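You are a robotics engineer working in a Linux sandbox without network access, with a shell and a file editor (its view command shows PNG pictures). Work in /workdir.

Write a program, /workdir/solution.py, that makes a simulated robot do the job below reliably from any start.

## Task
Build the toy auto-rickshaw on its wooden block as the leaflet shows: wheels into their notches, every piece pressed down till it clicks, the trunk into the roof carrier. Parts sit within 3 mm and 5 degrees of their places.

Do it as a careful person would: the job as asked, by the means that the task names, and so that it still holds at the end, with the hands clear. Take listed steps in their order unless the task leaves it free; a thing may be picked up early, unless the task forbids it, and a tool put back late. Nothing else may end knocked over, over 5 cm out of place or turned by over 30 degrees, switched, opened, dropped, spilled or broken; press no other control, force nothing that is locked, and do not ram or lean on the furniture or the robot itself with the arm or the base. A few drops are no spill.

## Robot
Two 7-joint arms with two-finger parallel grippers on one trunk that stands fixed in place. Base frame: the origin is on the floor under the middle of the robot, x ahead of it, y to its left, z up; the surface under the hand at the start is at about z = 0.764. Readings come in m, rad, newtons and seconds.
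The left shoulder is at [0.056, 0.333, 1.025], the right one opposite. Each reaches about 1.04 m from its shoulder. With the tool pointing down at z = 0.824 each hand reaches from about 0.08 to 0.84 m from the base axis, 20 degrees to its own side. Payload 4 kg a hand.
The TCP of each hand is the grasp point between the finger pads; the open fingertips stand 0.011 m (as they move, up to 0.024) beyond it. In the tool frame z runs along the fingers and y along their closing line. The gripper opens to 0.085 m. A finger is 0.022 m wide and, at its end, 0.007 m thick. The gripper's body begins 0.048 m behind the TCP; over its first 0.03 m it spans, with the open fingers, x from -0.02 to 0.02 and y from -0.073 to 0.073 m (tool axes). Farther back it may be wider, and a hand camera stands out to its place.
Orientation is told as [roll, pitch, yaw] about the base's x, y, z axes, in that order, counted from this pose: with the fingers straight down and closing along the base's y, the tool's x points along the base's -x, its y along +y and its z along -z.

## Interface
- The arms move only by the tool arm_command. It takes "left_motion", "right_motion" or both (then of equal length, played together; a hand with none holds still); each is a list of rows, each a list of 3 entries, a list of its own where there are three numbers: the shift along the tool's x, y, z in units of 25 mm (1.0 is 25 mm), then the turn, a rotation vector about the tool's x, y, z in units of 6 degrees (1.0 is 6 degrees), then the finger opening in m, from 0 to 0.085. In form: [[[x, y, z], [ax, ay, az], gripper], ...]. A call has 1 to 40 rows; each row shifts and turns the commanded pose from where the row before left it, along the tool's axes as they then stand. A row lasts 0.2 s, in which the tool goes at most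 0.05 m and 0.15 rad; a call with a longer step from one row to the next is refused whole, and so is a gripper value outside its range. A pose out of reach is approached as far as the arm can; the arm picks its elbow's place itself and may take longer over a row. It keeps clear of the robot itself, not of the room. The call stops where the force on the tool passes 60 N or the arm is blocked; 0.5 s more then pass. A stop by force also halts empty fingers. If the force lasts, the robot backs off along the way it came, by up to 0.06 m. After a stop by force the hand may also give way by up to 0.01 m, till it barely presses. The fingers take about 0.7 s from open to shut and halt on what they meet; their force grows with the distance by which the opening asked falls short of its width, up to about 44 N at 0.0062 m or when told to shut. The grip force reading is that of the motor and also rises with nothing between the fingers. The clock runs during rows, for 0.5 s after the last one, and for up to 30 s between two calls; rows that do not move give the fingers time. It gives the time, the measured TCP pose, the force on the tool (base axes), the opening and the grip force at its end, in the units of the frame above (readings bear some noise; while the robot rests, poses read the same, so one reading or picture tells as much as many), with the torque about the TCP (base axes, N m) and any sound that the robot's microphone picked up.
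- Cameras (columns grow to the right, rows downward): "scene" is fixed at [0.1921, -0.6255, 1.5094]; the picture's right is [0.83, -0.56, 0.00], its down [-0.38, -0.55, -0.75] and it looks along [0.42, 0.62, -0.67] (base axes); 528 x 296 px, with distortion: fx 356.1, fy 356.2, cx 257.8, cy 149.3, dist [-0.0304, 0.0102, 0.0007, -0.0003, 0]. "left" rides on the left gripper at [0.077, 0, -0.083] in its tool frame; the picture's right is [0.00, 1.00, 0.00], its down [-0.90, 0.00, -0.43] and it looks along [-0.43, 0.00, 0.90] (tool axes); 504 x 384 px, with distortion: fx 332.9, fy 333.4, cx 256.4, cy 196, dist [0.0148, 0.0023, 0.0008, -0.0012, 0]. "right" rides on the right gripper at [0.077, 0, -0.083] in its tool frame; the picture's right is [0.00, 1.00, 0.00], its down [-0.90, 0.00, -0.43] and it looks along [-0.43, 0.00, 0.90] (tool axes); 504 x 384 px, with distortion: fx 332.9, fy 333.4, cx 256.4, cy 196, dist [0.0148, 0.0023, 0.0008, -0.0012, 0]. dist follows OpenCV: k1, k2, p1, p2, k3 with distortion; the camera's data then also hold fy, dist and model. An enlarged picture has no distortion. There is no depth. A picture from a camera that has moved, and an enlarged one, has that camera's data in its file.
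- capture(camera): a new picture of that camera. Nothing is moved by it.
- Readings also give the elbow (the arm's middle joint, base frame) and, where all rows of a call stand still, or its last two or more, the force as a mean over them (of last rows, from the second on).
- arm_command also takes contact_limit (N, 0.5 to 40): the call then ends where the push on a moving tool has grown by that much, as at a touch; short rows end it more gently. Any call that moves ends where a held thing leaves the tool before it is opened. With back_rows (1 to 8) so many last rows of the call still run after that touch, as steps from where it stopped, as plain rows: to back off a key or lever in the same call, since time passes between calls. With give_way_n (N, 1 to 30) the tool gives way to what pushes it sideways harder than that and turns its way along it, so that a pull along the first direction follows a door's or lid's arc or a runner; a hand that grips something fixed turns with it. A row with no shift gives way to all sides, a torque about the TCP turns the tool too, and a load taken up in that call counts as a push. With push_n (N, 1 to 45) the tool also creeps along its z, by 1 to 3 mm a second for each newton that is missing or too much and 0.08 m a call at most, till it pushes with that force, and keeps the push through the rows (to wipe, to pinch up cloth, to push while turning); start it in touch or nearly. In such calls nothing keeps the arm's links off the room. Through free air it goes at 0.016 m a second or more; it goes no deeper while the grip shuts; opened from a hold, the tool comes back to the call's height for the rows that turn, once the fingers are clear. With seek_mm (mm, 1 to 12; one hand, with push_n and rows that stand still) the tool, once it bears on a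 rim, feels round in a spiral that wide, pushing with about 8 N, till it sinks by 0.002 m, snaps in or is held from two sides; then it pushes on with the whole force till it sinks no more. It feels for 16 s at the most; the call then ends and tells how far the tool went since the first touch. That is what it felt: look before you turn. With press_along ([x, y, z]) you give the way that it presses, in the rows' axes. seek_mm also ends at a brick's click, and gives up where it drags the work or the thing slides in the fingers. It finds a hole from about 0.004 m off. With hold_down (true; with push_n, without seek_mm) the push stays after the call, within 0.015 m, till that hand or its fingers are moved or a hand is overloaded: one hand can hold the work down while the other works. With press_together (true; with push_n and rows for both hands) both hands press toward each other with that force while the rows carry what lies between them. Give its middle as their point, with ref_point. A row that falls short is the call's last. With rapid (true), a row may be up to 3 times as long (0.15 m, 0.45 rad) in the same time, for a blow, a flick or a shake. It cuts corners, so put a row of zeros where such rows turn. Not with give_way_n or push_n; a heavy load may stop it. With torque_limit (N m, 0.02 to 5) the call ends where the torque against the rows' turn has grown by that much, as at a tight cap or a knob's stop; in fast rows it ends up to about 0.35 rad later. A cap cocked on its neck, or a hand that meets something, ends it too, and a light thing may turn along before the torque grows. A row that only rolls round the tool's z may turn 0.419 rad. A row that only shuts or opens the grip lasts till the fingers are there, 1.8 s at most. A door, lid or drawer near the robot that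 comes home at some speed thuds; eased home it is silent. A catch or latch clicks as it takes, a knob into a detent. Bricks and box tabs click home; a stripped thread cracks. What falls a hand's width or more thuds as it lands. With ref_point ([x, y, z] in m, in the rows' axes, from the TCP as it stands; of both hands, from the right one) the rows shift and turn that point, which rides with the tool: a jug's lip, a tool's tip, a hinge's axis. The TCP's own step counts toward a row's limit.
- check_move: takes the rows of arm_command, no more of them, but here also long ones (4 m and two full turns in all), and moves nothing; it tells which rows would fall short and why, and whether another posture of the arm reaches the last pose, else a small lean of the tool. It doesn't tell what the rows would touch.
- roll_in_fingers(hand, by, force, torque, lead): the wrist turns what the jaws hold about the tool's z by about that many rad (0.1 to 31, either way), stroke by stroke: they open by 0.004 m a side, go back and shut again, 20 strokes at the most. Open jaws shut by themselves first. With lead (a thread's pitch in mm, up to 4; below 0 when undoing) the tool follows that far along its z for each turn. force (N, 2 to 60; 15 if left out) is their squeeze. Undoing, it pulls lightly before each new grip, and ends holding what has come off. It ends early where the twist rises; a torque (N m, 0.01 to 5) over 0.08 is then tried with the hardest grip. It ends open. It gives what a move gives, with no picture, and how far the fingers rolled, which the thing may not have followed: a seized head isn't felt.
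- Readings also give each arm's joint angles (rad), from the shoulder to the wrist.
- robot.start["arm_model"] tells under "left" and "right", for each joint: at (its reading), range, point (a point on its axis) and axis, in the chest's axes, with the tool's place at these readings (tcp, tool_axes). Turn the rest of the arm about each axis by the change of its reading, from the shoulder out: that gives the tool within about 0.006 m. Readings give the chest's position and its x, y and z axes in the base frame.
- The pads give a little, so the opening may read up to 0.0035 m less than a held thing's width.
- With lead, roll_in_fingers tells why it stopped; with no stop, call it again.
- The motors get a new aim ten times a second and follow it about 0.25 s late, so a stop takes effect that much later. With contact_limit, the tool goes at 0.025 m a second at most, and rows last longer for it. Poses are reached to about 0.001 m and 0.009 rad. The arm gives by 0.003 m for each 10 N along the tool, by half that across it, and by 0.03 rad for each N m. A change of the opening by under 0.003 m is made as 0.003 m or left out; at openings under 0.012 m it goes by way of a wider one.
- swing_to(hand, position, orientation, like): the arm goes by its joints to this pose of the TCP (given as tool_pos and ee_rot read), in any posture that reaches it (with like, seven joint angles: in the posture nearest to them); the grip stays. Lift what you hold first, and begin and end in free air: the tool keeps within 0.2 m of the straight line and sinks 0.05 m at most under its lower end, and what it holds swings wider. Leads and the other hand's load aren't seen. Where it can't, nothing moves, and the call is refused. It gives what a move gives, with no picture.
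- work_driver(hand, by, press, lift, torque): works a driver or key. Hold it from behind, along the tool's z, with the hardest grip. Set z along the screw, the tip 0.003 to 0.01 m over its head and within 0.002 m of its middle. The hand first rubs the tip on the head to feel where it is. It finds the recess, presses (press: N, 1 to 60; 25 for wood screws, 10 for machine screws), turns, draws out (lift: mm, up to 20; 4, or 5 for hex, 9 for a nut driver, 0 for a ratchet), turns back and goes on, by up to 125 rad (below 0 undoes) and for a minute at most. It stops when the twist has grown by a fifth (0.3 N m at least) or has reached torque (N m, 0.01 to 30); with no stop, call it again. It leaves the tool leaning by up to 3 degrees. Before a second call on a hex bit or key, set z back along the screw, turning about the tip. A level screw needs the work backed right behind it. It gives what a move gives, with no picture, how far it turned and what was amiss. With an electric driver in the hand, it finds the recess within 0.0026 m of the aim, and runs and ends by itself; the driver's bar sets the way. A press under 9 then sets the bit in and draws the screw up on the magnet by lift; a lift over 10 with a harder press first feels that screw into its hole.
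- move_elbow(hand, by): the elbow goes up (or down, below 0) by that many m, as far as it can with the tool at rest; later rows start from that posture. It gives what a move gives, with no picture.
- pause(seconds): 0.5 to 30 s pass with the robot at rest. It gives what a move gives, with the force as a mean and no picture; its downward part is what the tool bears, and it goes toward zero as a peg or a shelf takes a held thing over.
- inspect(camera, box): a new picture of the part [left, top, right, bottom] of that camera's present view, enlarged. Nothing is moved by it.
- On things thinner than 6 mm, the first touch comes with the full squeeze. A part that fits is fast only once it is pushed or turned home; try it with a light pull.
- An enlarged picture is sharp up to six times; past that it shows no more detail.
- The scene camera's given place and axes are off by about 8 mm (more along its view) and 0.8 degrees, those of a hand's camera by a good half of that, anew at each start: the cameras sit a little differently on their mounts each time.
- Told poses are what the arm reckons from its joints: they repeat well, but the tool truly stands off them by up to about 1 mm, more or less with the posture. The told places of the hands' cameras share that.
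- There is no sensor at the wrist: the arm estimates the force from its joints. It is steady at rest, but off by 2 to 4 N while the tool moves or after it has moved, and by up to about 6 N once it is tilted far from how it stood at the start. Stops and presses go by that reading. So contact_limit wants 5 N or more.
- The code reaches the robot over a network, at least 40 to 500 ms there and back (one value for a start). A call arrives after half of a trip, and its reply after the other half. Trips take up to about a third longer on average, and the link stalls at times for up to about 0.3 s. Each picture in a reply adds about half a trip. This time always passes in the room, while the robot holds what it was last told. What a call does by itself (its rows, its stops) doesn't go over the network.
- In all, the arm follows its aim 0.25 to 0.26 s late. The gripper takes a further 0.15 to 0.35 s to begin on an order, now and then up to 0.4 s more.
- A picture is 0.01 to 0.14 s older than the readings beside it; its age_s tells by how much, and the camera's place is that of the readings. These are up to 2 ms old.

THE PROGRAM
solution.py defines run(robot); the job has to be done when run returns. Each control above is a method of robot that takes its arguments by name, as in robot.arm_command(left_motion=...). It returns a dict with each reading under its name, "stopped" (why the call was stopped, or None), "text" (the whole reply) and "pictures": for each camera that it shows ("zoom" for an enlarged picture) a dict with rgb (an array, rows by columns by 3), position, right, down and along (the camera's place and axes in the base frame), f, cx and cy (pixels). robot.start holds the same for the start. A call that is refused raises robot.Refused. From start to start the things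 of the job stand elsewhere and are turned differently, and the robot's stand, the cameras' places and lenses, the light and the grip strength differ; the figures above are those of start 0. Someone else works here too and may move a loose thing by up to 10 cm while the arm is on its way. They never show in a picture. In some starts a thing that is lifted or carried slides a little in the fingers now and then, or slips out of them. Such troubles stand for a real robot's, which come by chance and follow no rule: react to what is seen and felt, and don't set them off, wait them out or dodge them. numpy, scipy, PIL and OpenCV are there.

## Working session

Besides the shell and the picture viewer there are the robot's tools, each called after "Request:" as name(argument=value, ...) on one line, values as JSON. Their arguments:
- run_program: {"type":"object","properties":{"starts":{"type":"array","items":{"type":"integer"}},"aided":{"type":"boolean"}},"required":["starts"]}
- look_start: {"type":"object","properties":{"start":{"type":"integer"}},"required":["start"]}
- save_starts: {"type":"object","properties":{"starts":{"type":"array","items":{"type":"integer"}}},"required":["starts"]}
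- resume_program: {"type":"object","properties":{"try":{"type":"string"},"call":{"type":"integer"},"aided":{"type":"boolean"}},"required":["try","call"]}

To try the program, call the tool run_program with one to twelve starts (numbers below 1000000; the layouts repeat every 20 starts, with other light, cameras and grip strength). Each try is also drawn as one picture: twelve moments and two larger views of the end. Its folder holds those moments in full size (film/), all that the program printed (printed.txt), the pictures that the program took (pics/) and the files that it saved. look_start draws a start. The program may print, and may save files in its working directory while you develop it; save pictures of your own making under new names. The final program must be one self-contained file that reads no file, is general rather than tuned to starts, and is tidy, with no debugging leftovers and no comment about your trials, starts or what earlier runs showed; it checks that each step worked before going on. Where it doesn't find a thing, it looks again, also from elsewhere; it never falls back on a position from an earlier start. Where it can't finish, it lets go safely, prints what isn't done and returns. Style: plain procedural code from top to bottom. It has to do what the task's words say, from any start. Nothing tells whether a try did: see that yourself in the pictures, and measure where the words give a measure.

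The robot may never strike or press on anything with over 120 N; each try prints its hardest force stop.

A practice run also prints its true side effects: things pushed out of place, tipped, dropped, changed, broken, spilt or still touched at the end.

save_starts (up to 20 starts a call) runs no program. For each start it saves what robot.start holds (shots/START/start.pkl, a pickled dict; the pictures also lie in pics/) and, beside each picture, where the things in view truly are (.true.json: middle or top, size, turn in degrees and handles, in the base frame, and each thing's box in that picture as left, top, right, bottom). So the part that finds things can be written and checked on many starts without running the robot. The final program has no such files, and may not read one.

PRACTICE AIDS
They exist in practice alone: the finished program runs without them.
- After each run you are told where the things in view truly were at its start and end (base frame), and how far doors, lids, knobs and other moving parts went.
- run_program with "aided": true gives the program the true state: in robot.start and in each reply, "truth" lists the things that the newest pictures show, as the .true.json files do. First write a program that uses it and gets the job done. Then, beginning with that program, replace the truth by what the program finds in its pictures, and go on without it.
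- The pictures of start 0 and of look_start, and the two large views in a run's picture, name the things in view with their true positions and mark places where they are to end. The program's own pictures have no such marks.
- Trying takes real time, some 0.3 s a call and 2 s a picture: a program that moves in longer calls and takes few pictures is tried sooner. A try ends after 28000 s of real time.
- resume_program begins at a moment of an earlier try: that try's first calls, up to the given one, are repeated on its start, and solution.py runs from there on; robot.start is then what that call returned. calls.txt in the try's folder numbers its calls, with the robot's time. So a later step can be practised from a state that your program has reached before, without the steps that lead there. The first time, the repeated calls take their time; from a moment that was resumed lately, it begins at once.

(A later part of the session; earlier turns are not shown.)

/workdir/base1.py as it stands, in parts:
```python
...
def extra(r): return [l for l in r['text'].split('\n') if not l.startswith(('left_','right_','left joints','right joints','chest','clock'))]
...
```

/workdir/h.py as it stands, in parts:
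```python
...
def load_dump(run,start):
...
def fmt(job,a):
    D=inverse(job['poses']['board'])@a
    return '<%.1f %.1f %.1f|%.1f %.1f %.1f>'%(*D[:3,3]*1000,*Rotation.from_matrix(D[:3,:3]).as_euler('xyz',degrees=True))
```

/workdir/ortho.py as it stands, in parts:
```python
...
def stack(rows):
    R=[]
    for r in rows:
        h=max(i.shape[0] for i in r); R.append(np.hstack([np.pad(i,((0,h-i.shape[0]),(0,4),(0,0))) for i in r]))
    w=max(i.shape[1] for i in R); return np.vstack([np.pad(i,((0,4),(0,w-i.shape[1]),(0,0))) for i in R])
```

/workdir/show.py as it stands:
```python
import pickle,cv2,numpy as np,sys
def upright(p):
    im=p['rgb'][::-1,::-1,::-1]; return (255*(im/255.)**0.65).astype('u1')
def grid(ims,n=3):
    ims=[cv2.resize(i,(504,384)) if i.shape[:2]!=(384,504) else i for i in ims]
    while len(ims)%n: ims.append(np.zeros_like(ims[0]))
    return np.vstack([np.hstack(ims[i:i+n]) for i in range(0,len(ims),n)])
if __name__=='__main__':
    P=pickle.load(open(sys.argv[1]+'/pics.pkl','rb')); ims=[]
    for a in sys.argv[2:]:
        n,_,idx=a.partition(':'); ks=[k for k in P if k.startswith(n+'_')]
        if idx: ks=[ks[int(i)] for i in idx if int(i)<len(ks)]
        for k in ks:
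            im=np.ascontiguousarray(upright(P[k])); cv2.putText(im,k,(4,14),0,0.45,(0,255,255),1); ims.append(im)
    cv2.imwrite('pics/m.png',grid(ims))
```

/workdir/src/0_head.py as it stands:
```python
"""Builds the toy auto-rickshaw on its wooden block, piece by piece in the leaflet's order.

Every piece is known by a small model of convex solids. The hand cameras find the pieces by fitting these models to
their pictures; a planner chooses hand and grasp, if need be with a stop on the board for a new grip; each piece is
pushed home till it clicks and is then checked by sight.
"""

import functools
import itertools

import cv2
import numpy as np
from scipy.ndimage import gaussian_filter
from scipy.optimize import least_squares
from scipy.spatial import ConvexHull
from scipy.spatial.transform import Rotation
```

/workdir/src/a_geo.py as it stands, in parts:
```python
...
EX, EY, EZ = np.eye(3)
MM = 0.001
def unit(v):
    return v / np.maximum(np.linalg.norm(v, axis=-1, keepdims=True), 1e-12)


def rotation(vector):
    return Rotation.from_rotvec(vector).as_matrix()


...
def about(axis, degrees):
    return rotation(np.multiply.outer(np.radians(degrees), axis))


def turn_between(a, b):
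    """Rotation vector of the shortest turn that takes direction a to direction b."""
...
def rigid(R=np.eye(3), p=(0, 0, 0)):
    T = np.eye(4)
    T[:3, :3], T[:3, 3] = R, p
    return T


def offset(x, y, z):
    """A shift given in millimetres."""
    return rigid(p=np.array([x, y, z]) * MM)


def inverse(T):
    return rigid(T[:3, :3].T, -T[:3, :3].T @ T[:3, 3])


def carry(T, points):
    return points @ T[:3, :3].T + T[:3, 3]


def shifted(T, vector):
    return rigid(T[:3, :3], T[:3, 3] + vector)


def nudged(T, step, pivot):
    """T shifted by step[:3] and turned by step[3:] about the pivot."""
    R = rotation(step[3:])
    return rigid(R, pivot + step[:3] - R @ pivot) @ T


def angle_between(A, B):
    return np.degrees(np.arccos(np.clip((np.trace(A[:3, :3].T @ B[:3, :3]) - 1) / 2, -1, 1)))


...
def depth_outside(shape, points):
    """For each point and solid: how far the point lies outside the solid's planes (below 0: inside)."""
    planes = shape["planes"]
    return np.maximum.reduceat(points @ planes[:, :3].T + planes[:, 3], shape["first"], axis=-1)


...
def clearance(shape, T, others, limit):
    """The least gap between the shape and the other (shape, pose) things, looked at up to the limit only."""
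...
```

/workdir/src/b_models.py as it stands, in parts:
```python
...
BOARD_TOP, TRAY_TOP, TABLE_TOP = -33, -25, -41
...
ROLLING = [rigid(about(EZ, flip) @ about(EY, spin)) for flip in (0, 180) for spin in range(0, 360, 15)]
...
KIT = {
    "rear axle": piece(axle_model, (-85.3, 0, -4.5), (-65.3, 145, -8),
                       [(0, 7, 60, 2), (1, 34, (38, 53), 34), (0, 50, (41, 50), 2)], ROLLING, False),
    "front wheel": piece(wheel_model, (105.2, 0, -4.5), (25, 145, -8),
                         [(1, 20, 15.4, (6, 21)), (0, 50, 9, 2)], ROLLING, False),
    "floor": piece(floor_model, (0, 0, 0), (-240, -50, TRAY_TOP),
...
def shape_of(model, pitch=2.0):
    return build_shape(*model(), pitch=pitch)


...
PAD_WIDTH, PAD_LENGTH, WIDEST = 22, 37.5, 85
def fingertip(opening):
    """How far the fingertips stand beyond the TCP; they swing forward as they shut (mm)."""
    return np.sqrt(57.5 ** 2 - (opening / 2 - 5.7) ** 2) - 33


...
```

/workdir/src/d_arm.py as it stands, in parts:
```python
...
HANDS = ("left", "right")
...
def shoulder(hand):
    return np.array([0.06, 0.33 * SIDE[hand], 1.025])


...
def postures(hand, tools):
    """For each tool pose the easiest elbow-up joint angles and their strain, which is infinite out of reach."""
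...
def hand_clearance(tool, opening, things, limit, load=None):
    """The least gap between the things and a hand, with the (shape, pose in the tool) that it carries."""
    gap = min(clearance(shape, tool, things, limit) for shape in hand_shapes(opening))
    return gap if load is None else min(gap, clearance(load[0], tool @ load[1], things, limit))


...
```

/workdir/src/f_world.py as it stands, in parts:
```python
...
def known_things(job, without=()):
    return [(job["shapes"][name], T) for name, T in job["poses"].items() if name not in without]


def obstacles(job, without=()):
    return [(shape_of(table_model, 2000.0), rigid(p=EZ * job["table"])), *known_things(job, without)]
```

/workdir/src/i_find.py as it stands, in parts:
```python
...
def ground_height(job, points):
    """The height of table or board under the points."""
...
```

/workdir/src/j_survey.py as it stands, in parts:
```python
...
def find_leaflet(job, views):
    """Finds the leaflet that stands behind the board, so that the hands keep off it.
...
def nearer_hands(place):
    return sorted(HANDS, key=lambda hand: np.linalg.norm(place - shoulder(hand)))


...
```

View /workdir/pics/m.png

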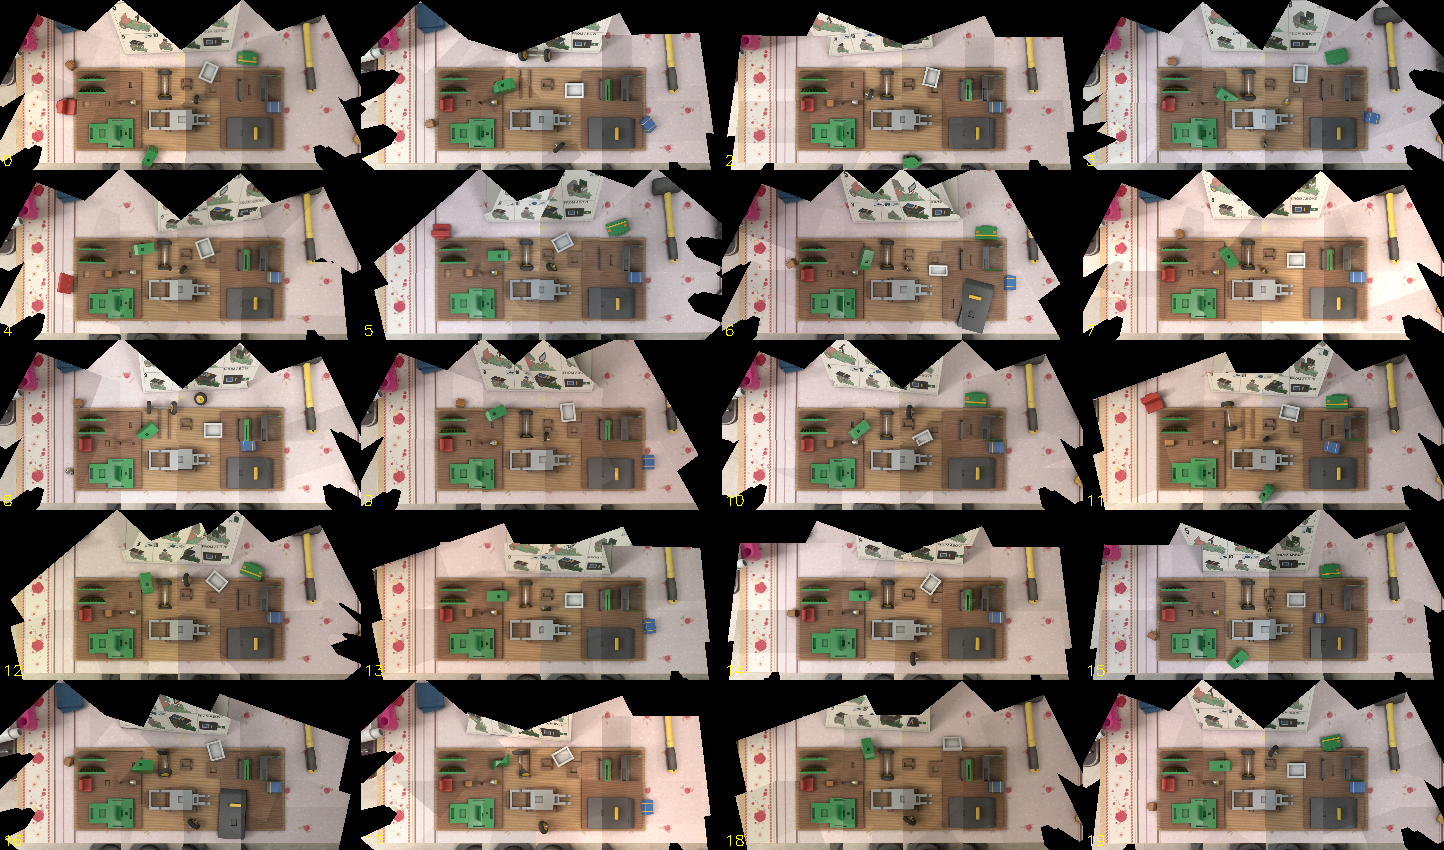

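```bash
cd /workdir && cat > src/k_grasp.py <<'EOF'
# ---------------------------------------------------------------- choosing hand, grasp and way

STEEPEST, STOP_COST = 62, 4.0


@functools.cache
def grasps_of(name):
    """Ways to hold the piece: the tool's poses in the piece's axes, the widths held (mm) and how poor each hold is."""
    found = []
    for axis, *ranges in KIT[name]["pinches"]:
        low, high = np.array([span(extent) for extent in ranges]).T
        width, y = (high - low)[axis], np.eye(3)[axis]
        steps = [[(a + b) / 2] if k == axis else np.linspace(a, b, int(min(b - a, 60)) + 2)
                 for k, (a, b) in enumerate(zip(low, high))]
        face = np.array(list(itertools.product(*steps)))
        for z in about(y, np.arange(0, 360, 15)) @ np.roll(y, 1):
            x = np.cross(y, z)
            across, along = face @ x, face @ z
            half = np.ptp(across) / 2
            count = min(6, int(half / 5) + 1)
            for side, depth in itertools.product(across.mean() + np.arange(-count, count + 1) * max(5, half / 6), (5, 8, 12, 17, 24)):
                under = np.abs(across - side) < PAD_WIDTH / 2 - 1.5
                if not under.any():
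                    continue
                tip = along[under].min() + depth
                under &= along < tip
                spread = np.sqrt(across[under].var() + along[under].var() + 1)
                contact = face[under].mean(0)
                cost = (3 / spread + min(np.hypot(*contact[:2]), 40) / 30 + abs(contact @ x - side) / 8 + 0.5 * (depth < 8)
                        + max(0, tip - contact @ z - 12) / 6)
                place = (side * x + face[0, axis] * y + (tip - fingertip(width)) * z) * MM
                found += [(rigid(np.c_[s * x, s * y, z], place), width, cost) for s in (1, -1)]
    return tuple(map(np.array, zip(*found)))


@functools.cache
def rests_of(name):
    """Poses in which the piece stands firmly on flat ground at the origin, each with the radius of its foot."""
    shape = shape_of(KIT[name]["model"])
    if KIT[name]["twins"] is ROLLING:
        return [(rigid(p=-EZ * shape["bounds"][0, 2]), shape["reach"])]
    cloud = np.random.default_rng(0).uniform(*shape["bounds"], (8000, 3))
    centre = cloud[depth_outside(shape, cloud).min(1) < 0].mean(0)
    rests = []
    for *down, distance in np.unique(np.round(ConvexHull(shape["hull"]).equations, 5), axis=0):
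        R = rotation(turn_between(np.array(down), -EZ))
        rest = rigid(R, np.r_[-(R @ centre)[:2], -distance])
        points = carry(rest, shape["hull"])
        foot = points[points[:, 2] < 0.2 * MM, :2]
        margin = -ConvexHull(foot, qhull_options="QJ").equations[:, 2].max() if len(foot) > 3 else 0
        known = any((rest @ twin)[2, :3] @ other[2, :3] > 0.99 for other, _ in rests for twin in KIT[name]["twins"])
        if margin > 0.12 * carry(rest, centre)[2] and not known:
            rests.append((rest, np.linalg.norm(foot, axis=1).max()))
    return rests


def lean_cost(tools):
    tilt = np.degrees(np.arccos(np.clip(-tools[..., 2, 2], -1, 1)))
    return np.where(tilt < STEEPEST, 0.8 * (tilt / 45) ** 2, np.inf)


def hand_corners(tools, widths):
    """The outermost corners of the hand at each of the tool poses."""
    tips = [np.c_[np.full(len(widths), x), s * (widths / 2 + 12), fingertip(widths)] * MM
            for x in span(PAD_WIDTH) for s in (-1, 1)]
    wrist = shape_of(wrist_model, 8.0)["hull"]
    corners = np.concatenate([np.stack(tips, 1), np.broadcast_to(wrist, (len(widths), *wrist.shape))], 1)
    return corners @ tools[..., :3, :3].swapaxes(-1, -2) + tools[..., None, :3, 3]


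def reach_cost(job, hand, tools, widths):
    """The cost of working at each of the tool poses: for its lean, its strain and for hanging low far off the board."""
    cost = lean_cost(tools)
    use = np.flatnonzero(cost < np.inf)
    if len(use):
        tools, bounds = tools[use], job["shapes"]["board"]["bounds"]
        corners = hand_corners(tools, widths[use])
        height = corners[..., 2] - job["table"]
        local = carry(inverse(job["poses"]["board"]), corners)[..., :2]
        beyond = np.linalg.norm(local - np.clip(local, *bounds[:, :2]), axis=2)
        cost[use] += np.where(height.min(1) > MM, 30 * np.maximum(0, np.minimum(beyond - 0.08, 0.25) - height).max(1), np.inf)
        higher = tools + np.outer(np.r_[0, 0, 0.07, 0], [0, 0, 0, 1])
        cost[use] += np.max([postures(hand, poses)[1] for poses in (tools, higher, tools @ offset(0, 0, -45))], 0)
    return cost


def cheapest(bounds, extra):
    """The option with the least cost and that cost; extra(k) is what option k costs above its bound."""
    best, least, patience = None, np.inf, 0.1
    for k in np.argsort(bounds):
        if bounds[k] + patience >= least:
            break
        cost = bounds[k] + extra(k)
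        patience += 0.015 * (cost < np.inf)
        if cost < least:
            best, least = k, cost
    return best, least


def finger_room(piece_at, tool, width, things):
    """The cost of a grasp for its tightness, and the opening with which the fingers best come and go."""
    gap = hand_clearance(tool, width, things, 4 * MM)
    if gap < MM or hand_clearance(tool, width + 2, [piece_at], MM) < 0.3 * MM:
        return np.inf, None
    options = []
    for opening in np.clip(width + np.array([12, 8, 5]), 13, WIDEST):
        least = gap
        for back in (0, 10, 22, 45):
            if least > MM:
                least = min(least, hand_clearance(tool @ offset(0, 0, -back), opening, [*things, piece_at], 4 * MM))
        options.append((least, opening))
        if least > 0.9 * gap:
            break
    gap, opening = max(options)
    for up in (0.012, 0.03):
        gap = min(gap, hand_clearance(shifted(tool, EZ * up), width, things, 4 * MM))
    return (3 * MM / gap - 0.75 if gap > MM else np.inf), opening


def free_spots(job, name, foot):
    """Flat places on the board, clear of its pockets, with the most room round them."""
    board = job["poses"]["board"]
    spots = carry(board, np.array([(x, y, 0) for x in range(-400, 401, 15) for y in range(-105, 200, 15)]) * MM)
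    spots[:, 2] = ground_height(job, spots)
    disc = np.vstack([about(EZ, np.arange(0, 360, 15)) @ EX * (foot + 0.008) * share for share in (0.3, 0.55, 0.8, 1)])
    flat = (ground_height(job, (spots[:, None] + disc).reshape(-1, 3)).reshape(len(spots), -1) == spots[:, 2:]).all(1)
    holes = np.array([carry(board, entry["pocket"][:3, 3]) for entry in KIT.values()])
    spots = spots[flat & (np.linalg.norm((spots[:, None] - holes)[..., :2], axis=2).min(1) > foot + 0.032)]
    others = np.vstack([carry(T, shape["probes"][::12]) for shape, T in known_things(job, [name, "board"])])
    room = np.linalg.norm((spots[:, None] - others)[..., :2], axis=2).min(1)
    chosen = []
    for k in np.argsort(-room):
        if room[k] > job["shapes"][name]["reach"] + 0.01 and all(np.linalg.norm(spots[k] - p) > 0.05 for p in chosen):
            chosen.append(spots[k])
    return chosen[:16]


def upright(name, T):
    """Of the poses that look the same, the one with the piece's top most upward."""
    return max((T @ twin for twin in KIT[name]["twins"]), key=lambda U: U[2, 2])


def plan_move(job, name):
    """The best next move of the piece: to its place or, where no grasp serves both ends, to a stop on the board.

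    A move names hand, grasp, width, the openings to come and to go with, and the piece's pose at its end."""
    shape, things = job["shapes"][name], obstacles(job, [name])
    grasps, widths, poorness = grasps_of(name)
    twins = np.array(KIT[name]["twins"])
    start = job["poses"][name] = upright(name, job["poses"][name])
    homes = job["poses"]["frame"] @ KIT[name]["place"] @ twins
    rests = rests_of(name)

    def room(T, g):
        return finger_room((shape, T), T @ grasps[g], widths[g], things)

    def move_of(hand, g, end, stop):
        return dict(hand=HANDS[hand], grasp=grasps[g], width=widths[g], end=end, stop=stop,
                    come=room_at_start(g)[1], go=room(end, g)[1])

    room_at_start = functools.cache(lambda g: room(start, g)[:2])
    room_at_home = functools.cache(lambda t, g: room(homes[t], g)[0])
    picking = np.array([poorness + reach_cost(job, hand, start @ grasps, widths) for hand in HANDS])
    placing = np.array([[reach_cost(job, hand, T @ grasps, widths) + lean_cost(T @ grasps) / 2 for T in homes]
                        for hand in HANDS])

    def best_finish(before, extra):
        def cost(k):
            _, t, g = np.unravel_index(k, placing.shape)
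            first = extra(g)
            return first + room_at_home(t, g) if first < np.inf else first
        k, least = cheapest((before + placing).ravel(), cost)
        return least, k is not None and np.unravel_index(k, placing.shape)

    direct, choice = best_finish(picking[:, None], lambda g: room_at_start(g)[0])
    if direct < picking.min() + STOP_COST + 2 or not rests:
        return move_of(choice[0], choice[2], homes[choice[1]], False) if choice else None

    resting = np.array([[np.where(hand_corners(rest @ twin @ grasps, widths)[..., 2].min(1) > 2 * MM,
                                  lean_cost(rest @ twin @ grasps), np.inf) for twin in twins] for rest, _ in rests])
    regrasping = resting[:, 0] + poorness
    finishes = [best_finish(cost, lambda g: 0) for cost in regrasping]
    onward = [(least, choice and choice[2]) for least, choice in finishes]
    later = (resting.min(1) + np.array([least for least, _ in finishes])[:, None]).min(0) + STOP_COST + regrasping
    onward = [min(now, (row.min(), row.argmin())) for now, row in zip(onward, later)]
    bounds = picking[:, None, None] + resting + np.array([least for least, _ in onward])[:, None, None] + STOP_COST

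    @functools.cache
    def stops(r):
        poses = np.array([rigid(R, p) @ rests[r][0] for p in free_spots(job, name, rests[r][1])
                          for R in about(EZ, np.arange(0, 360, 20))]).reshape(-1, 4, 4)
        g = onward[r][1]
        hands = [HANDS[finishes[r][1][0]]] if onward[r][0] == finishes[r][0] else HANDS
        return poses, np.min([reach_cost(job, hand, poses @ grasps[g], np.full(len(poses), widths[g])) for hand in hands], 0)

    @functools.cache
    def best_stop(hand, r, t, g):
        poses, after = stops(r)
        ends = poses @ twins[t]
        cost = reach_cost(job, HANDS[hand], ends @ grasps[g], np.full(len(ends), widths[g])) + after
        cost += np.linalg.norm(ends[:, :3, 3] - start[:3, 3], axis=1)
        cost[np.argsort(cost)[40:]] = np.inf
        k, least = cheapest(cost, lambda k: room(ends[k], g)[0] + room(poses[k], onward[r][1])[0])
        return (least - resting[r, t, g] - resting[r, 0, onward[r][1]], ends[k]) if k is not None else (np.inf, None)

    def cost_by_stop(k):
        option = np.unravel_index(k, bounds.shape)
        first = room_at_start(option[3])[0]
        return first + best_stop(*option)[0] if first < np.inf else first

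    k, least = cheapest(np.where(bounds < direct, bounds, np.inf).ravel(), cost_by_stop)
    if least < direct:
        option = np.unravel_index(k, bounds.shape)
        return move_of(option[0], option[3], best_stop(*option)[1], True)
    return move_of(choice[0], choice[2], homes[choice[1]], False) if choice else None
EOF
cat > t14.py <<'EOF'
# offline planner test on the studied poses of run 015
from h import *
def show(job,name,p):
    T=job['poses'][name]; a=T@p['grasp']; b=p['end']@p['grasp']; tl=lambda T:np.degrees(np.arccos(-T[2,2]))
    tip=carry(p['grasp'],EZ*fingertip(p['width'])*MM)/MM
    return '%s w%.0f come%.0f go%.0f tilt %.0f>%.0f tip(%.0f %.0f %.0f) %s'%(p['hand'][0],p['width'],p['come'],p['go'],tl(a),tl(b),*tip,fmt(job,p['end']) if p['stop'] else '')
if __name__=='__main__':
  for s in map(int,sys.argv[2:]):
    job,V=load_dump('015',s); find_leaflet(job,[job['survey'][i] for i in(1,5,8)])
    for name in KIT:
        if name not in job['poses']: print(s,name,'missing'); continue
        loose=np.linalg.norm(job['poses'][name]-job['poses']['board']@KIT[name]['pocket'])>0.05
        for leg in range(3):
            if sys.argv[1]=='loose' and not loose: break
            t=time.time(); p=plan_move(job,name)
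            print(s,name,p and show(job,name,p),'%.1fs'%(time.time()-t),flush=True)
            if not p or not p['stop']: break
            job['poses'][name]=p['end']
        job['poses'][name]=job['poses']['frame']@KIT[name]['place']
EOF
OMP_NUM_THREADS=1 timeout 500 python t14.py all 40
```

```text
40 rear axle l w7 come19 go19 tilt 0>0 tip(0 -0 -11)  2.2s
40 front wheel r w15 come27 go27 tilt 6>0 tip(0 0 9)  1.0s
40 floor l w8 come20 go20 tilt 0>0 tip(-13 -0 17)  0.7s
40 mudguard r w36 come48 go48 tilt 6>15 tip(0 0 20)  0.4s
40 headlamp l w22 come34 go34 tilt 0>0 tip(2 0 7)  0.2s
40 driver seat l w34 come42 go42 tilt 47>45 tip(2 0 14) <-235.1 165.1 -17.7|0.0 0.0 -29.9> 1.6s
40 driver seat l w34 come46 go46 tilt 0>0 tip(0 0 8)  0.2s
40 passenger seat l w67 come75 go79 tilt 50>30 tip(10 0 12)  1.0s
40 handlebar l w10 come22 go22 tilt 0>0 tip(0 0 30)  0.3s
40 rear shell r w20 come32 go32 tilt 0>0 tip(-0 0 65)  0.9s
40 cowl None 1.0s
40 windscreen r w6 come18 go18 tilt 0>0 tip(0 -0 32)  0.5s
40 right door l w5 come17 go17 tilt 0>0 tip(-0 0 57)  0.3s
40 left door l w5 come17 go17 tilt 0>0 tip(-0 0 57)  0.3s
40 canopy r w10 come22 go22 tilt 0>0 tip(111 -0 18)  0.7s
40 roof carrier r w54 come66 go66 tilt 14>15 tip(-0 0 8)  0.6s
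40 trunk r w54 come66 go66 tilt 0>0 tip(0 -0 16)  0.6s
```

```bash
cd /workdir && cat > t15.py <<'EOF'
from h import *
job,V=load_dump('015',40)
for n in KIT:
    if n=='cowl': break
    job['poses'][n]=job['poses']['frame']@KIT[n]['place']
name='cowl'; G,W,C=grasps_of(name); home=job['poses']['frame']@KIT[name]['place']; things=obstacles(job,[name]); sh=job['shapes'][name]
print(len(G),[(np.round(r[2,:3],2).tolist(),round(f*1000)) for r,f in rests_of(name)])
rc=np.min([reach_cost(job,h,home@G,W) for h in HANDS],0); use=np.flatnonzero(rc<np.inf); print(len(use))
res=[]
for g in use:
    tool=home@G[g]; gap=hand_clearance(tool,W[g],things,4*MM); own=hand_clearance(tool,W[g]+2,[(sh,home)],MM)
    if gap>0: res.append((gap,own,g,finger_room((sh,home),tool,W[g],things)))
print(len(res))
res.sort(key=lambda r:C[r[2]]+min(r[3][0],50))
for gap,own,g,fr in res[:14]: print('%.1f %.1f'%(gap*1000,own*1000),W[g],'%.1f %.1f'%(C[g],rc[g]),G[g][:3,2],carry(G[g],EZ*fingertip(W[g])*MM)*1000,fr)
for n in KIT: print(n,len(grasps_of(n)[0]),[(np.round(r[2,:3],1).tolist(),round(f*1000)) for r,f in rests_of(n)])
EOF
OMP_NUM_THREADS=1 python t15.py
```

```text
7920 [([1.0, 0.0, 0.0], 49), ([0.0, 1.0, 0.0], 27), ([-0.0, 0.0, -1.0], 43), ([-0.0, -1.0, 0.0], 27), ([-1.0, 0.0, -0.01], 43)]
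782
124
4.0 0.6 17.2 3.0 0.8 [ 0.    0.71 -0.71] [  0.1  -41.73  24.23] (np.float64(0.2829314570137118), np.float64(29.2))
4.0 0.6 17.2 3.0 0.8 [ 0.    0.71 -0.71] [  0.1  -41.73  24.23] (np.float64(0.2829314570137118), np.float64(29.2))
4.0 0.6 17.2 3.2 0.1 [ 0.    0.26 -0.97] [  0.1  -46.95  24.21] (np.float64(0.29444096461028746), np.float64(29.2))
4.0 0.6 17.2 3.2 0.1 [ 0.    0.26 -0.97] [  0.1  -46.95  24.21] (np.float64(0.29444096461028746), np.float64(29.2))
4.0 0.6 17.2 3.2 0.9 [ 0.   -0.26 -0.97] [ 0.1  46.95 24.21] (np.float64(0.29444096461034297), np.float64(29.2))
4.0 0.6 17.2 3.2 0.9 [ 0.   -0.26 -0.97] [ 0.1  46.95 24.21] (np.float64(0.29444096461034297), np.float64(29.2))
4.0 0.7 17.2 3.5 0.1 [ 0.    0.26 -0.97] [  0.1  -47.99  28.07] (np.float64(0.03909741934485589), np.float64(29.2))
4.0 0.7 17.2 3.5 0.1 [ 0.    0.26 -0.97] [  0.1  -47.99  28.07] (np.float64(0.03909741934485589), np.float64(29.2))
4.0 0.7 17.2 3.5 1.1 [ 0.   -0.26 -0.97] [ 0.1  47.99 28.07] (np.float64(0.039097419344890416), np.float64(29.2))
4.0 0.7 17.2 3.5 1.1 [ 0.   -0.26 -0.97] [ 0.1  47.99 28.07] (np.float64(0.039097419344890416), np.float64(29.2))
2.8 0.6 17.2 3.4 0.4 [ 0.    0.5  -0.87] [  0.1  -45.06   9.02] (np.float64(0.30680139902431947), np.float64(29.2))
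2.8 0.6 17.2 3.4 0.4 [ 0.    0.5  -0.87] [  0.1  -45.06   9.02] (np.float64(0.30680139902431947), np.float64(29.2))
4.0 0.6 17.2 2.6 1.9 [ 0.    0.87 -0.5 ] [  0.1  -38.7   24.26] (np.float64(1.1886474986941284), np.float64(29.2))
4.0 0.6 17.2 2.6 1.4 [ 0.    0.87 -0.5 ] [  0.1  -38.7   24.26] (np.float64(1.1886474986941284), np.float64(29.2))
rear axle 5640 [([0.0, 0.0, 1.0], 57)]
front wheel 2280 [([0.0, 0.0, 1.0], 25)]
floor 12320 [([0.3, 0.0, -1.0], 98), ([0.1, 0.0, 1.0], 103)]
mudguard 6880 [([1.0, 0.0, 0.0], 27), ([0.7, -0.0, 0.7], 19), ([0.0, 1.0, 0.0], 49), ([-0.0, 0.0, -1.0], 34), ([-0.0, -1.0, 0.0], 49), ([-0.2, 0.0, 1.0], 28)]
headlamp 2640 [([1.0, 0.0, 0.0], 9), ([0.9, -0.0, 0.4], 14), ([0.6, 0.8, 0.1], 9), ([0.6, -0.8, 0.1], 9), ([-0.0, 1.0, 0.3], 16), ([0.0, 0.0, 1.0], 6), ([-0.0, -1.0, 0.3], 16), ([-1.0, 0.1, 0.2], 5), ([-1.0, -0.1, 0.2], 5)]
driver seat 4720 [([1.0, 0.0, 0.0], 16), ([0.0, 1.0, 0.0], 13), ([0.0, 0.9, 0.5], 12), ([0.0, 0.0, 1.0], 12), ([-0.0, 0.0, -1.0], 15)]
passenger seat 12240 [([1.0, -0.0, 0.0], 46), ([-0.0, 1.0, 0.0], 37), ([0.0, 0.0, 1.0], 22), ([-0.0, -1.0, 0.0], 37), ([-0.7, 0.0, -0.7], 42)]
handlebar 5360 [([1.0, -0.0, 0.0], 38), ([0.0, 0.9, 0.5], 34)]
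rear shell 15560 [([1.0, 0.0, -0.0], 55), ([0.0, 1.0, 0.0], 61), ([-0.0, 0.0, -1.0], 57), ([-0.0, -1.0, 0.0], 61), ([-0.4, 0.0, 0.9], 66), ([-0.8, 0.0, -0.6], 62)]
cowl 7920 [([1.0, 0.0, 0.0], 49), ([0.0, 1.0, 0.0], 27), ([-0.0, 0.0, -1.0], 43), ([-0.0, -1.0, 0.0], 27), ([-1.0, 0.0, -0.0], 43)]
windscreen 8200 [([1.0, 0.0, 0.0], 48), ([-0.0, 0.0, -1.0], 41)]
right door 5120 [([0.0, 1.0, -0.0], 61)]
left door 5120 [([0.0, 1.0, -0.0], 61)]
canopy 8160 [([0.2, 0.0, -1.0], 103), ([-0.0, 0.0, 1.0], 113)]
roof carrier 5200 [([1.0, 0.0, 0.0], 29), ([-0.0, 1.0, 0.0], 35), ([0.0, 0.0, 1.0], 14), ([-0.0, 0.0, -1.0], 44)]
trunk 7920 [([1.0, 0.0, 0.0], 21), ([0.0, 1.0, 0.0], 20), ([0.0, 0.0, 1.0], 24), ([-0.0, 0.0, -1.0], 24)]
```

```bash
cd /workdir && cat > t15.py <<'EOF'
from h import *
import h as H
job,V=load_dump('015',40);find_leaflet(job,[job['survey'][i] for i in(1,5,8)])
for n in KIT:
    if n=='cowl': break
    job['poses'][n]=job['poses']['frame']@KIT[n]['place']
name='cowl'
print([np.round(carry(inverse(job['poses']['board']),p)*1000).tolist() for p in free_spots(job,name,0.027)])
oc=H.cheapest
def ch(b,e):
    r=oc(b,e); print(len(b),(b<np.inf).sum(),b.min() if len(b) else 0,r); return r
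H.cheapest=ch
plan_move(job,name)
EOF
OMP_NUM_THREADS=1 python t15.py | head -20
```

```text
[[-370.0, -60.0, -25.0], [-310.0, -60.0, -25.0], [-340.0, -15.0, -25.0], [-280.0, 0.0, -25.0], [-205.0, 0.0, -25.0]]
15840 0 inf (None, inf)
15840 0 inf (None, inf)
15840 0 inf (None, inf)
15840 0 inf (None, inf)
15840 680 2.4473857682147275 (np.int64(2713), np.float64(5.3121758901675715))
15840 0 inf (None, inf)
79200 0 inf (None, inf)
```

```bash
cd /workdir && python - <<'EOF'
s=open('src/k_grasp.py').read()
s=s.replace('''def reach_cost(job, hand, tools, widths):
    """The cost of working at each of the tool poses: for its lean, its strain and for hanging low far off the board."""''','''def reach_cost(job, hand, tools, widths, rise=0.02):
    """The cost of working at and above each tool pose: for its lean, its strain and for hanging low far off the board."""''')
s=s.replace("np.r_[0, 0, 0.07, 0]","np.r_[0, 0, rise, 0]")
s=s.replace('''    holes = np.array([carry(board, entry["pocket"][:3, 3]) for entry in KIT.values()])
    spots = spots[flat & (np.linalg.norm((spots[:, None] - holes)[..., :2], axis=2).min(1) > foot + 0.032)]
    others = np.vstack([carry(T, shape["probes"][::12]) for shape, T in known_things(job, [name, "board"])])
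    room = np.linalg.norm((spots[:, None] - others)[..., :2], axis=2).min(1)
    chosen = []
    for k in np.argsort(-room):
        if room[k] > job["shapes"][name]["reach"] + 0.01 and all(np.linalg.norm(spots[k] - p) > 0.05 for p in chosen):
            chosen.append(spots[k])
    return chosen[:16]
''','''    spots = spots[flat]
    pegs = np.vstack([carry(board @ KIT[other]["pocket"], job["shapes"][other]["probes"]) for other in KIT])
    holes = cKDTree(pegs[pegs[:, 2] < board[2, 3] + (TRAY_TOP - 1) * MM, :2])
    others = cKDTree(np.vstack([carry(T, shape["skin"]["p"][::20])[:, :2] for shape, T in known_things(job, [name, "board"])]))
    room = others.query(spots[:, :2])[0] * ((holes.query(spots[:, :2])[0] > foot + 0.005) | (foot > 0.035))
    chosen = []
    for k in np.argsort(-room):
        if room[k] > foot + 0.01 and all(np.linalg.norm(spots[k] - spot) > 0.04 for spot in chosen):
            chosen.append(spots[k])
    return chosen[:24]
''')
s=s.replace('''def plan_move(job, name):
    """The best next move of the piece: to its place or, where no grasp serves both ends, to a stop on the board.

    A move names hand, grasp, width, the openings to come and to go with, and the piece's pose at its end."""''','''def plan_move(job, name):
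    """The best next move of the piece, or None. A piece at the edge of reach is taken with the hand leaning outward."""
    T = job["poses"][name] = upright(name, job["poses"][name])
    middle = carry(T, job["shapes"][name]["middle"])
    axis = unit(np.cross(middle - shoulder(nearer_hands(middle)[0]), EZ))
    for lean in np.radians([0, 4, 8, 14]):
        start = nudged(T, np.r_[0, 0, 0, axis * lean], middle)
        if plan := plan_from(job, name, start):
            return dict(plan, lean=inverse(T) @ start)
    return None


def plan_from(job, name, start):
    """The best move of the piece: to its place or, where no grasp serves both ends, to a stop on the board.

    A move names hand, grasp, width, the openings to come and to go with, and the piece's pose at its end."""''')
s=s.replace('''    start = job["poses"][name] = upright(name, job["poses"][name])
    homes''','''    homes''')
s=s.replace("reach_cost(job, hand, T @ grasps, widths) + lean","reach_cost(job, hand, T @ grasps, widths, 0.07) + lean")
s=s.replace('''        poses = np.array([rigid(R, p) @ rests[r][0] for p in free_spots(job, name, rests[r][1])
                          for R in about(EZ, np.arange(0, 360, 20))]).reshape(-1, 4, 4)
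''','''        poses = [rigid(R, spot) @ rests[r][0] for spot in free_spots(job, name, rests[r][1])
                 for R in about(EZ, np.arange(0, 360, 20))]
        poses = np.reshape([T for T in poses if clearance(shape, T, known_things(job, [name, "board"]), 0.01) >= 0.01], (-1, 4, 4))
''')
open('src/k_grasp.py','w').write(s)
s=open('src/0_head.py').read()
s=s.replace("import ConvexHull","import ConvexHull, cKDTree")
open('src/0_head.py','w').write(s)
s=open('t14.py').read()
s=s.replace("a=T@p['grasp'];","a=T@p['lean']@p['grasp'];").replace("if p['stop'] else '')","if p['stop'] else '')+(' LEAN %.0f'%angle_between(p['lean'],np.eye(4)) if angle_between(p['lean'],np.eye(4))>1 else '')")
s=s.replace("job['poses'][name]=job['poses']['frame']@KIT[name]['place']","job['poses'][name]=job['poses']['frame']@KIT[name]['place']").replace("if name not in job['poses']:","if name not in job['poses'] or (s,name)==(46,'cowl'):").replace("print(s,name,'missing'); continue","print(s,name,'missing'); job['poses'][name]=job['poses']['frame']@KIT[name]['place']; continue")
s=s.replace("print(s,name,p and show","if sys.argv[1]=='all' or not p or p['stop'] or leg or time.time()-t>4: print(s,name,p and show")
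open('t14.py','w').write(s)
EOF
OMP_NUM_THREADS=1 timeout 570 python t14.py odd 40 41 42 43 44 45 > o1 2>&1 & OMP_NUM_THREADS=1 timeout 570 python t14.py odd 46 48 49 50 51 54 > o2 2>&1; wait; cat o1 o2
```

```text
40 driver seat l w34 come42 go46 tilt 47>45 tip(2 0 14) <-340.2 60.0 -17.7|0.0 0.0 -149.9> 2.3s
40 driver seat l w34 come46 go46 tilt 0>0 tip(0 0 8)  0.3s
40 cowl r w56 come61 go68 tilt 46>45 tip(5 23 21) <294.2 83.0 17.0|-90.0 0.0 170.1> LEAN 4 3.0s
40 cowl l w17 come29 go29 tilt 45>45 tip(0 -42 24)  1.7s
41 rear axle missing
42 mudguard r w35 come47 go47 tilt 45>60 tip(26 1 18) <63.2 -89.8 -25.2|0.0 -45.5 170.0> 0.6s
42 mudguard r w36 come48 go48 tilt 30>15 tip(-0 0 14)  0.1s
43 headlamp None 1.1s
/workdir/t14.py:16: UserWarning: Gimbal lock detected. Setting third angle to zero since it is not possible to uniquely determine all angles.
  if sys.argv[1]=='all' or not p or p['stop'] or leg or time.time()-t>4: print(s,name,p and show(job,name,p),'%.1fs'%(time.time()-t),flush=True)
43 driver seat l w34 come46 go46 tilt 1>0 tip(-4 0 12) <-230.0 166.7 -13.0|170.1 -90.0 0.0> 1.2s
43 driver seat r w34 come46 go46 tilt 45>45 tip(-0 0 12)  0.1s
43 cowl r w56 come61 go68 tilt 1>1 tip(4 -0 21) <326.9 142.0 -15.7|180.0 89.4 110.1> 2.1s
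43 cowl r w56 come68 go68 tilt 45>45 tip(-2 5 21) <316.8 95.2 17.0|-90.0 0.0 150.1> 1.9s
43 cowl l w17 come29 go29 tilt 45>45 tip(0 -42 24)  2.2s
45 passenger seat l w67 come79 go79 tilt 7>15 tip(-8 0 12) <-322.9 48.0 -2.2|10.0 -90.0 0.0> 0.6s
45 passenger seat l w67 come79 go79 tilt 60>30 tip(10 0 12)  0.5s
45 cowl r w56 come61 go68 tilt 45>45 tip(5 16 21) <167.1 150.1 17.0|-90.0 0.0 -130.0> 1.8s
45 cowl r w17 come29 go29 tilt 45>45 tip(0 -42 24)  1.6s
46 mudguard None 4.2s
/workdir/t14.py:16: UserWarning: Gimbal lock detected. Setting third angle to zero since it is not possible to uniquely determine all angles.
  if sys.argv[1]=='all' or not p or p['stop'] or leg or time.time()-t>4: print(s,name,p and show(job,name,p),'%.1fs'%(time.time()-t),flush=True)
46 driver seat l w31 come43 go43 tilt 13>0 tip(-5 0 8) <-388.6 -20.5 -13.0|110.1 -90.0 0.0> 1.3s
46 driver seat r w34 come46 go46 tilt 45>45 tip(-0 0 12)  0.1s
46 cowl missing
48 front wheel r w50 come62 go58 tilt 57>60 tip(0 -1 0) <80.0 -75.0 -8.0|180.0 0.0 -50.1> 1.6s
48 front wheel l w15 come27 go27 tilt 0>0 tip(0 0 9)  0.9s
48 driver seat l w34 come46 go46 tilt 6>15 tip(2 0 13) <-200.0 106.7 -13.0|10.1 90.0 0.0> 1.7s
48 driver seat r w34 come46 go46 tilt 45>45 tip(0 0 12)  0.1s
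49 mudguard l w36 come48 go48 tilt 15>25 tip(-6 0 14) <-184.1 3.2 -17.1|0.0 10.4 -170.8> 0.4s
49 mudguard r w36 come48 go48 tilt 10>0 tip(-3 0 18)  0.1s
49 driver seat l w34 come46 go46 tilt 23>45 tip(6 0 4) <-220.1 165.1 -17.7|0.0 0.0 -30.8> 1.6s
49 driver seat l w34 come46 go46 tilt 0>0 tip(0 0 8)  0.2s
50 cowl r w49 come61 go61 tilt 2>0 tip(2 36 24) <328.1 157.0 -16.5|69.9 -90.0 0.0> LEAN 4 2.7s
50 cowl r w56 come68 go68 tilt 45>45 tip(2 5 21) <204.2 68.0 17.0|-90.0 0.0 169.9> 1.6s
50 cowl l w17 come29 go29 tilt 45>45 tip(0 -42 24)  2.5s
51 passenger seat l w67 come79 go79 tilt 19>60 tip(9 0 12) <-196.1 -73.9 -17.7|0.0 0.0 170.2> 1.2s
51 passenger seat r w11 come23 go23 tilt 0>0 tip(-18 0 35)  0.4s
51 cowl r w49 come54 go61 tilt 2>0 tip(2 -36 24) <343.0 157.0 -16.5|70.2 -90.0 0.0> LEAN 14 4.6s
51 cowl r w56 come68 go68 tilt 45>45 tip(2 5 21) <196.0 83.1 17.0|-90.0 0.0 -169.8> 1.9s
51 cowl l w17 come29 go29 tilt 45>45 tip(0 -42 24)  1.8s
54 driver seat l w31 come43 go39 tilt 16>0 tip(-5 0 8) <-388.5 -20.5 -13.0|110.1 -90.0 0.0> 1.8s
54 driver seat r w34 come46 go46 tilt 45>45 tip(-0 0 12)  0.1s
```

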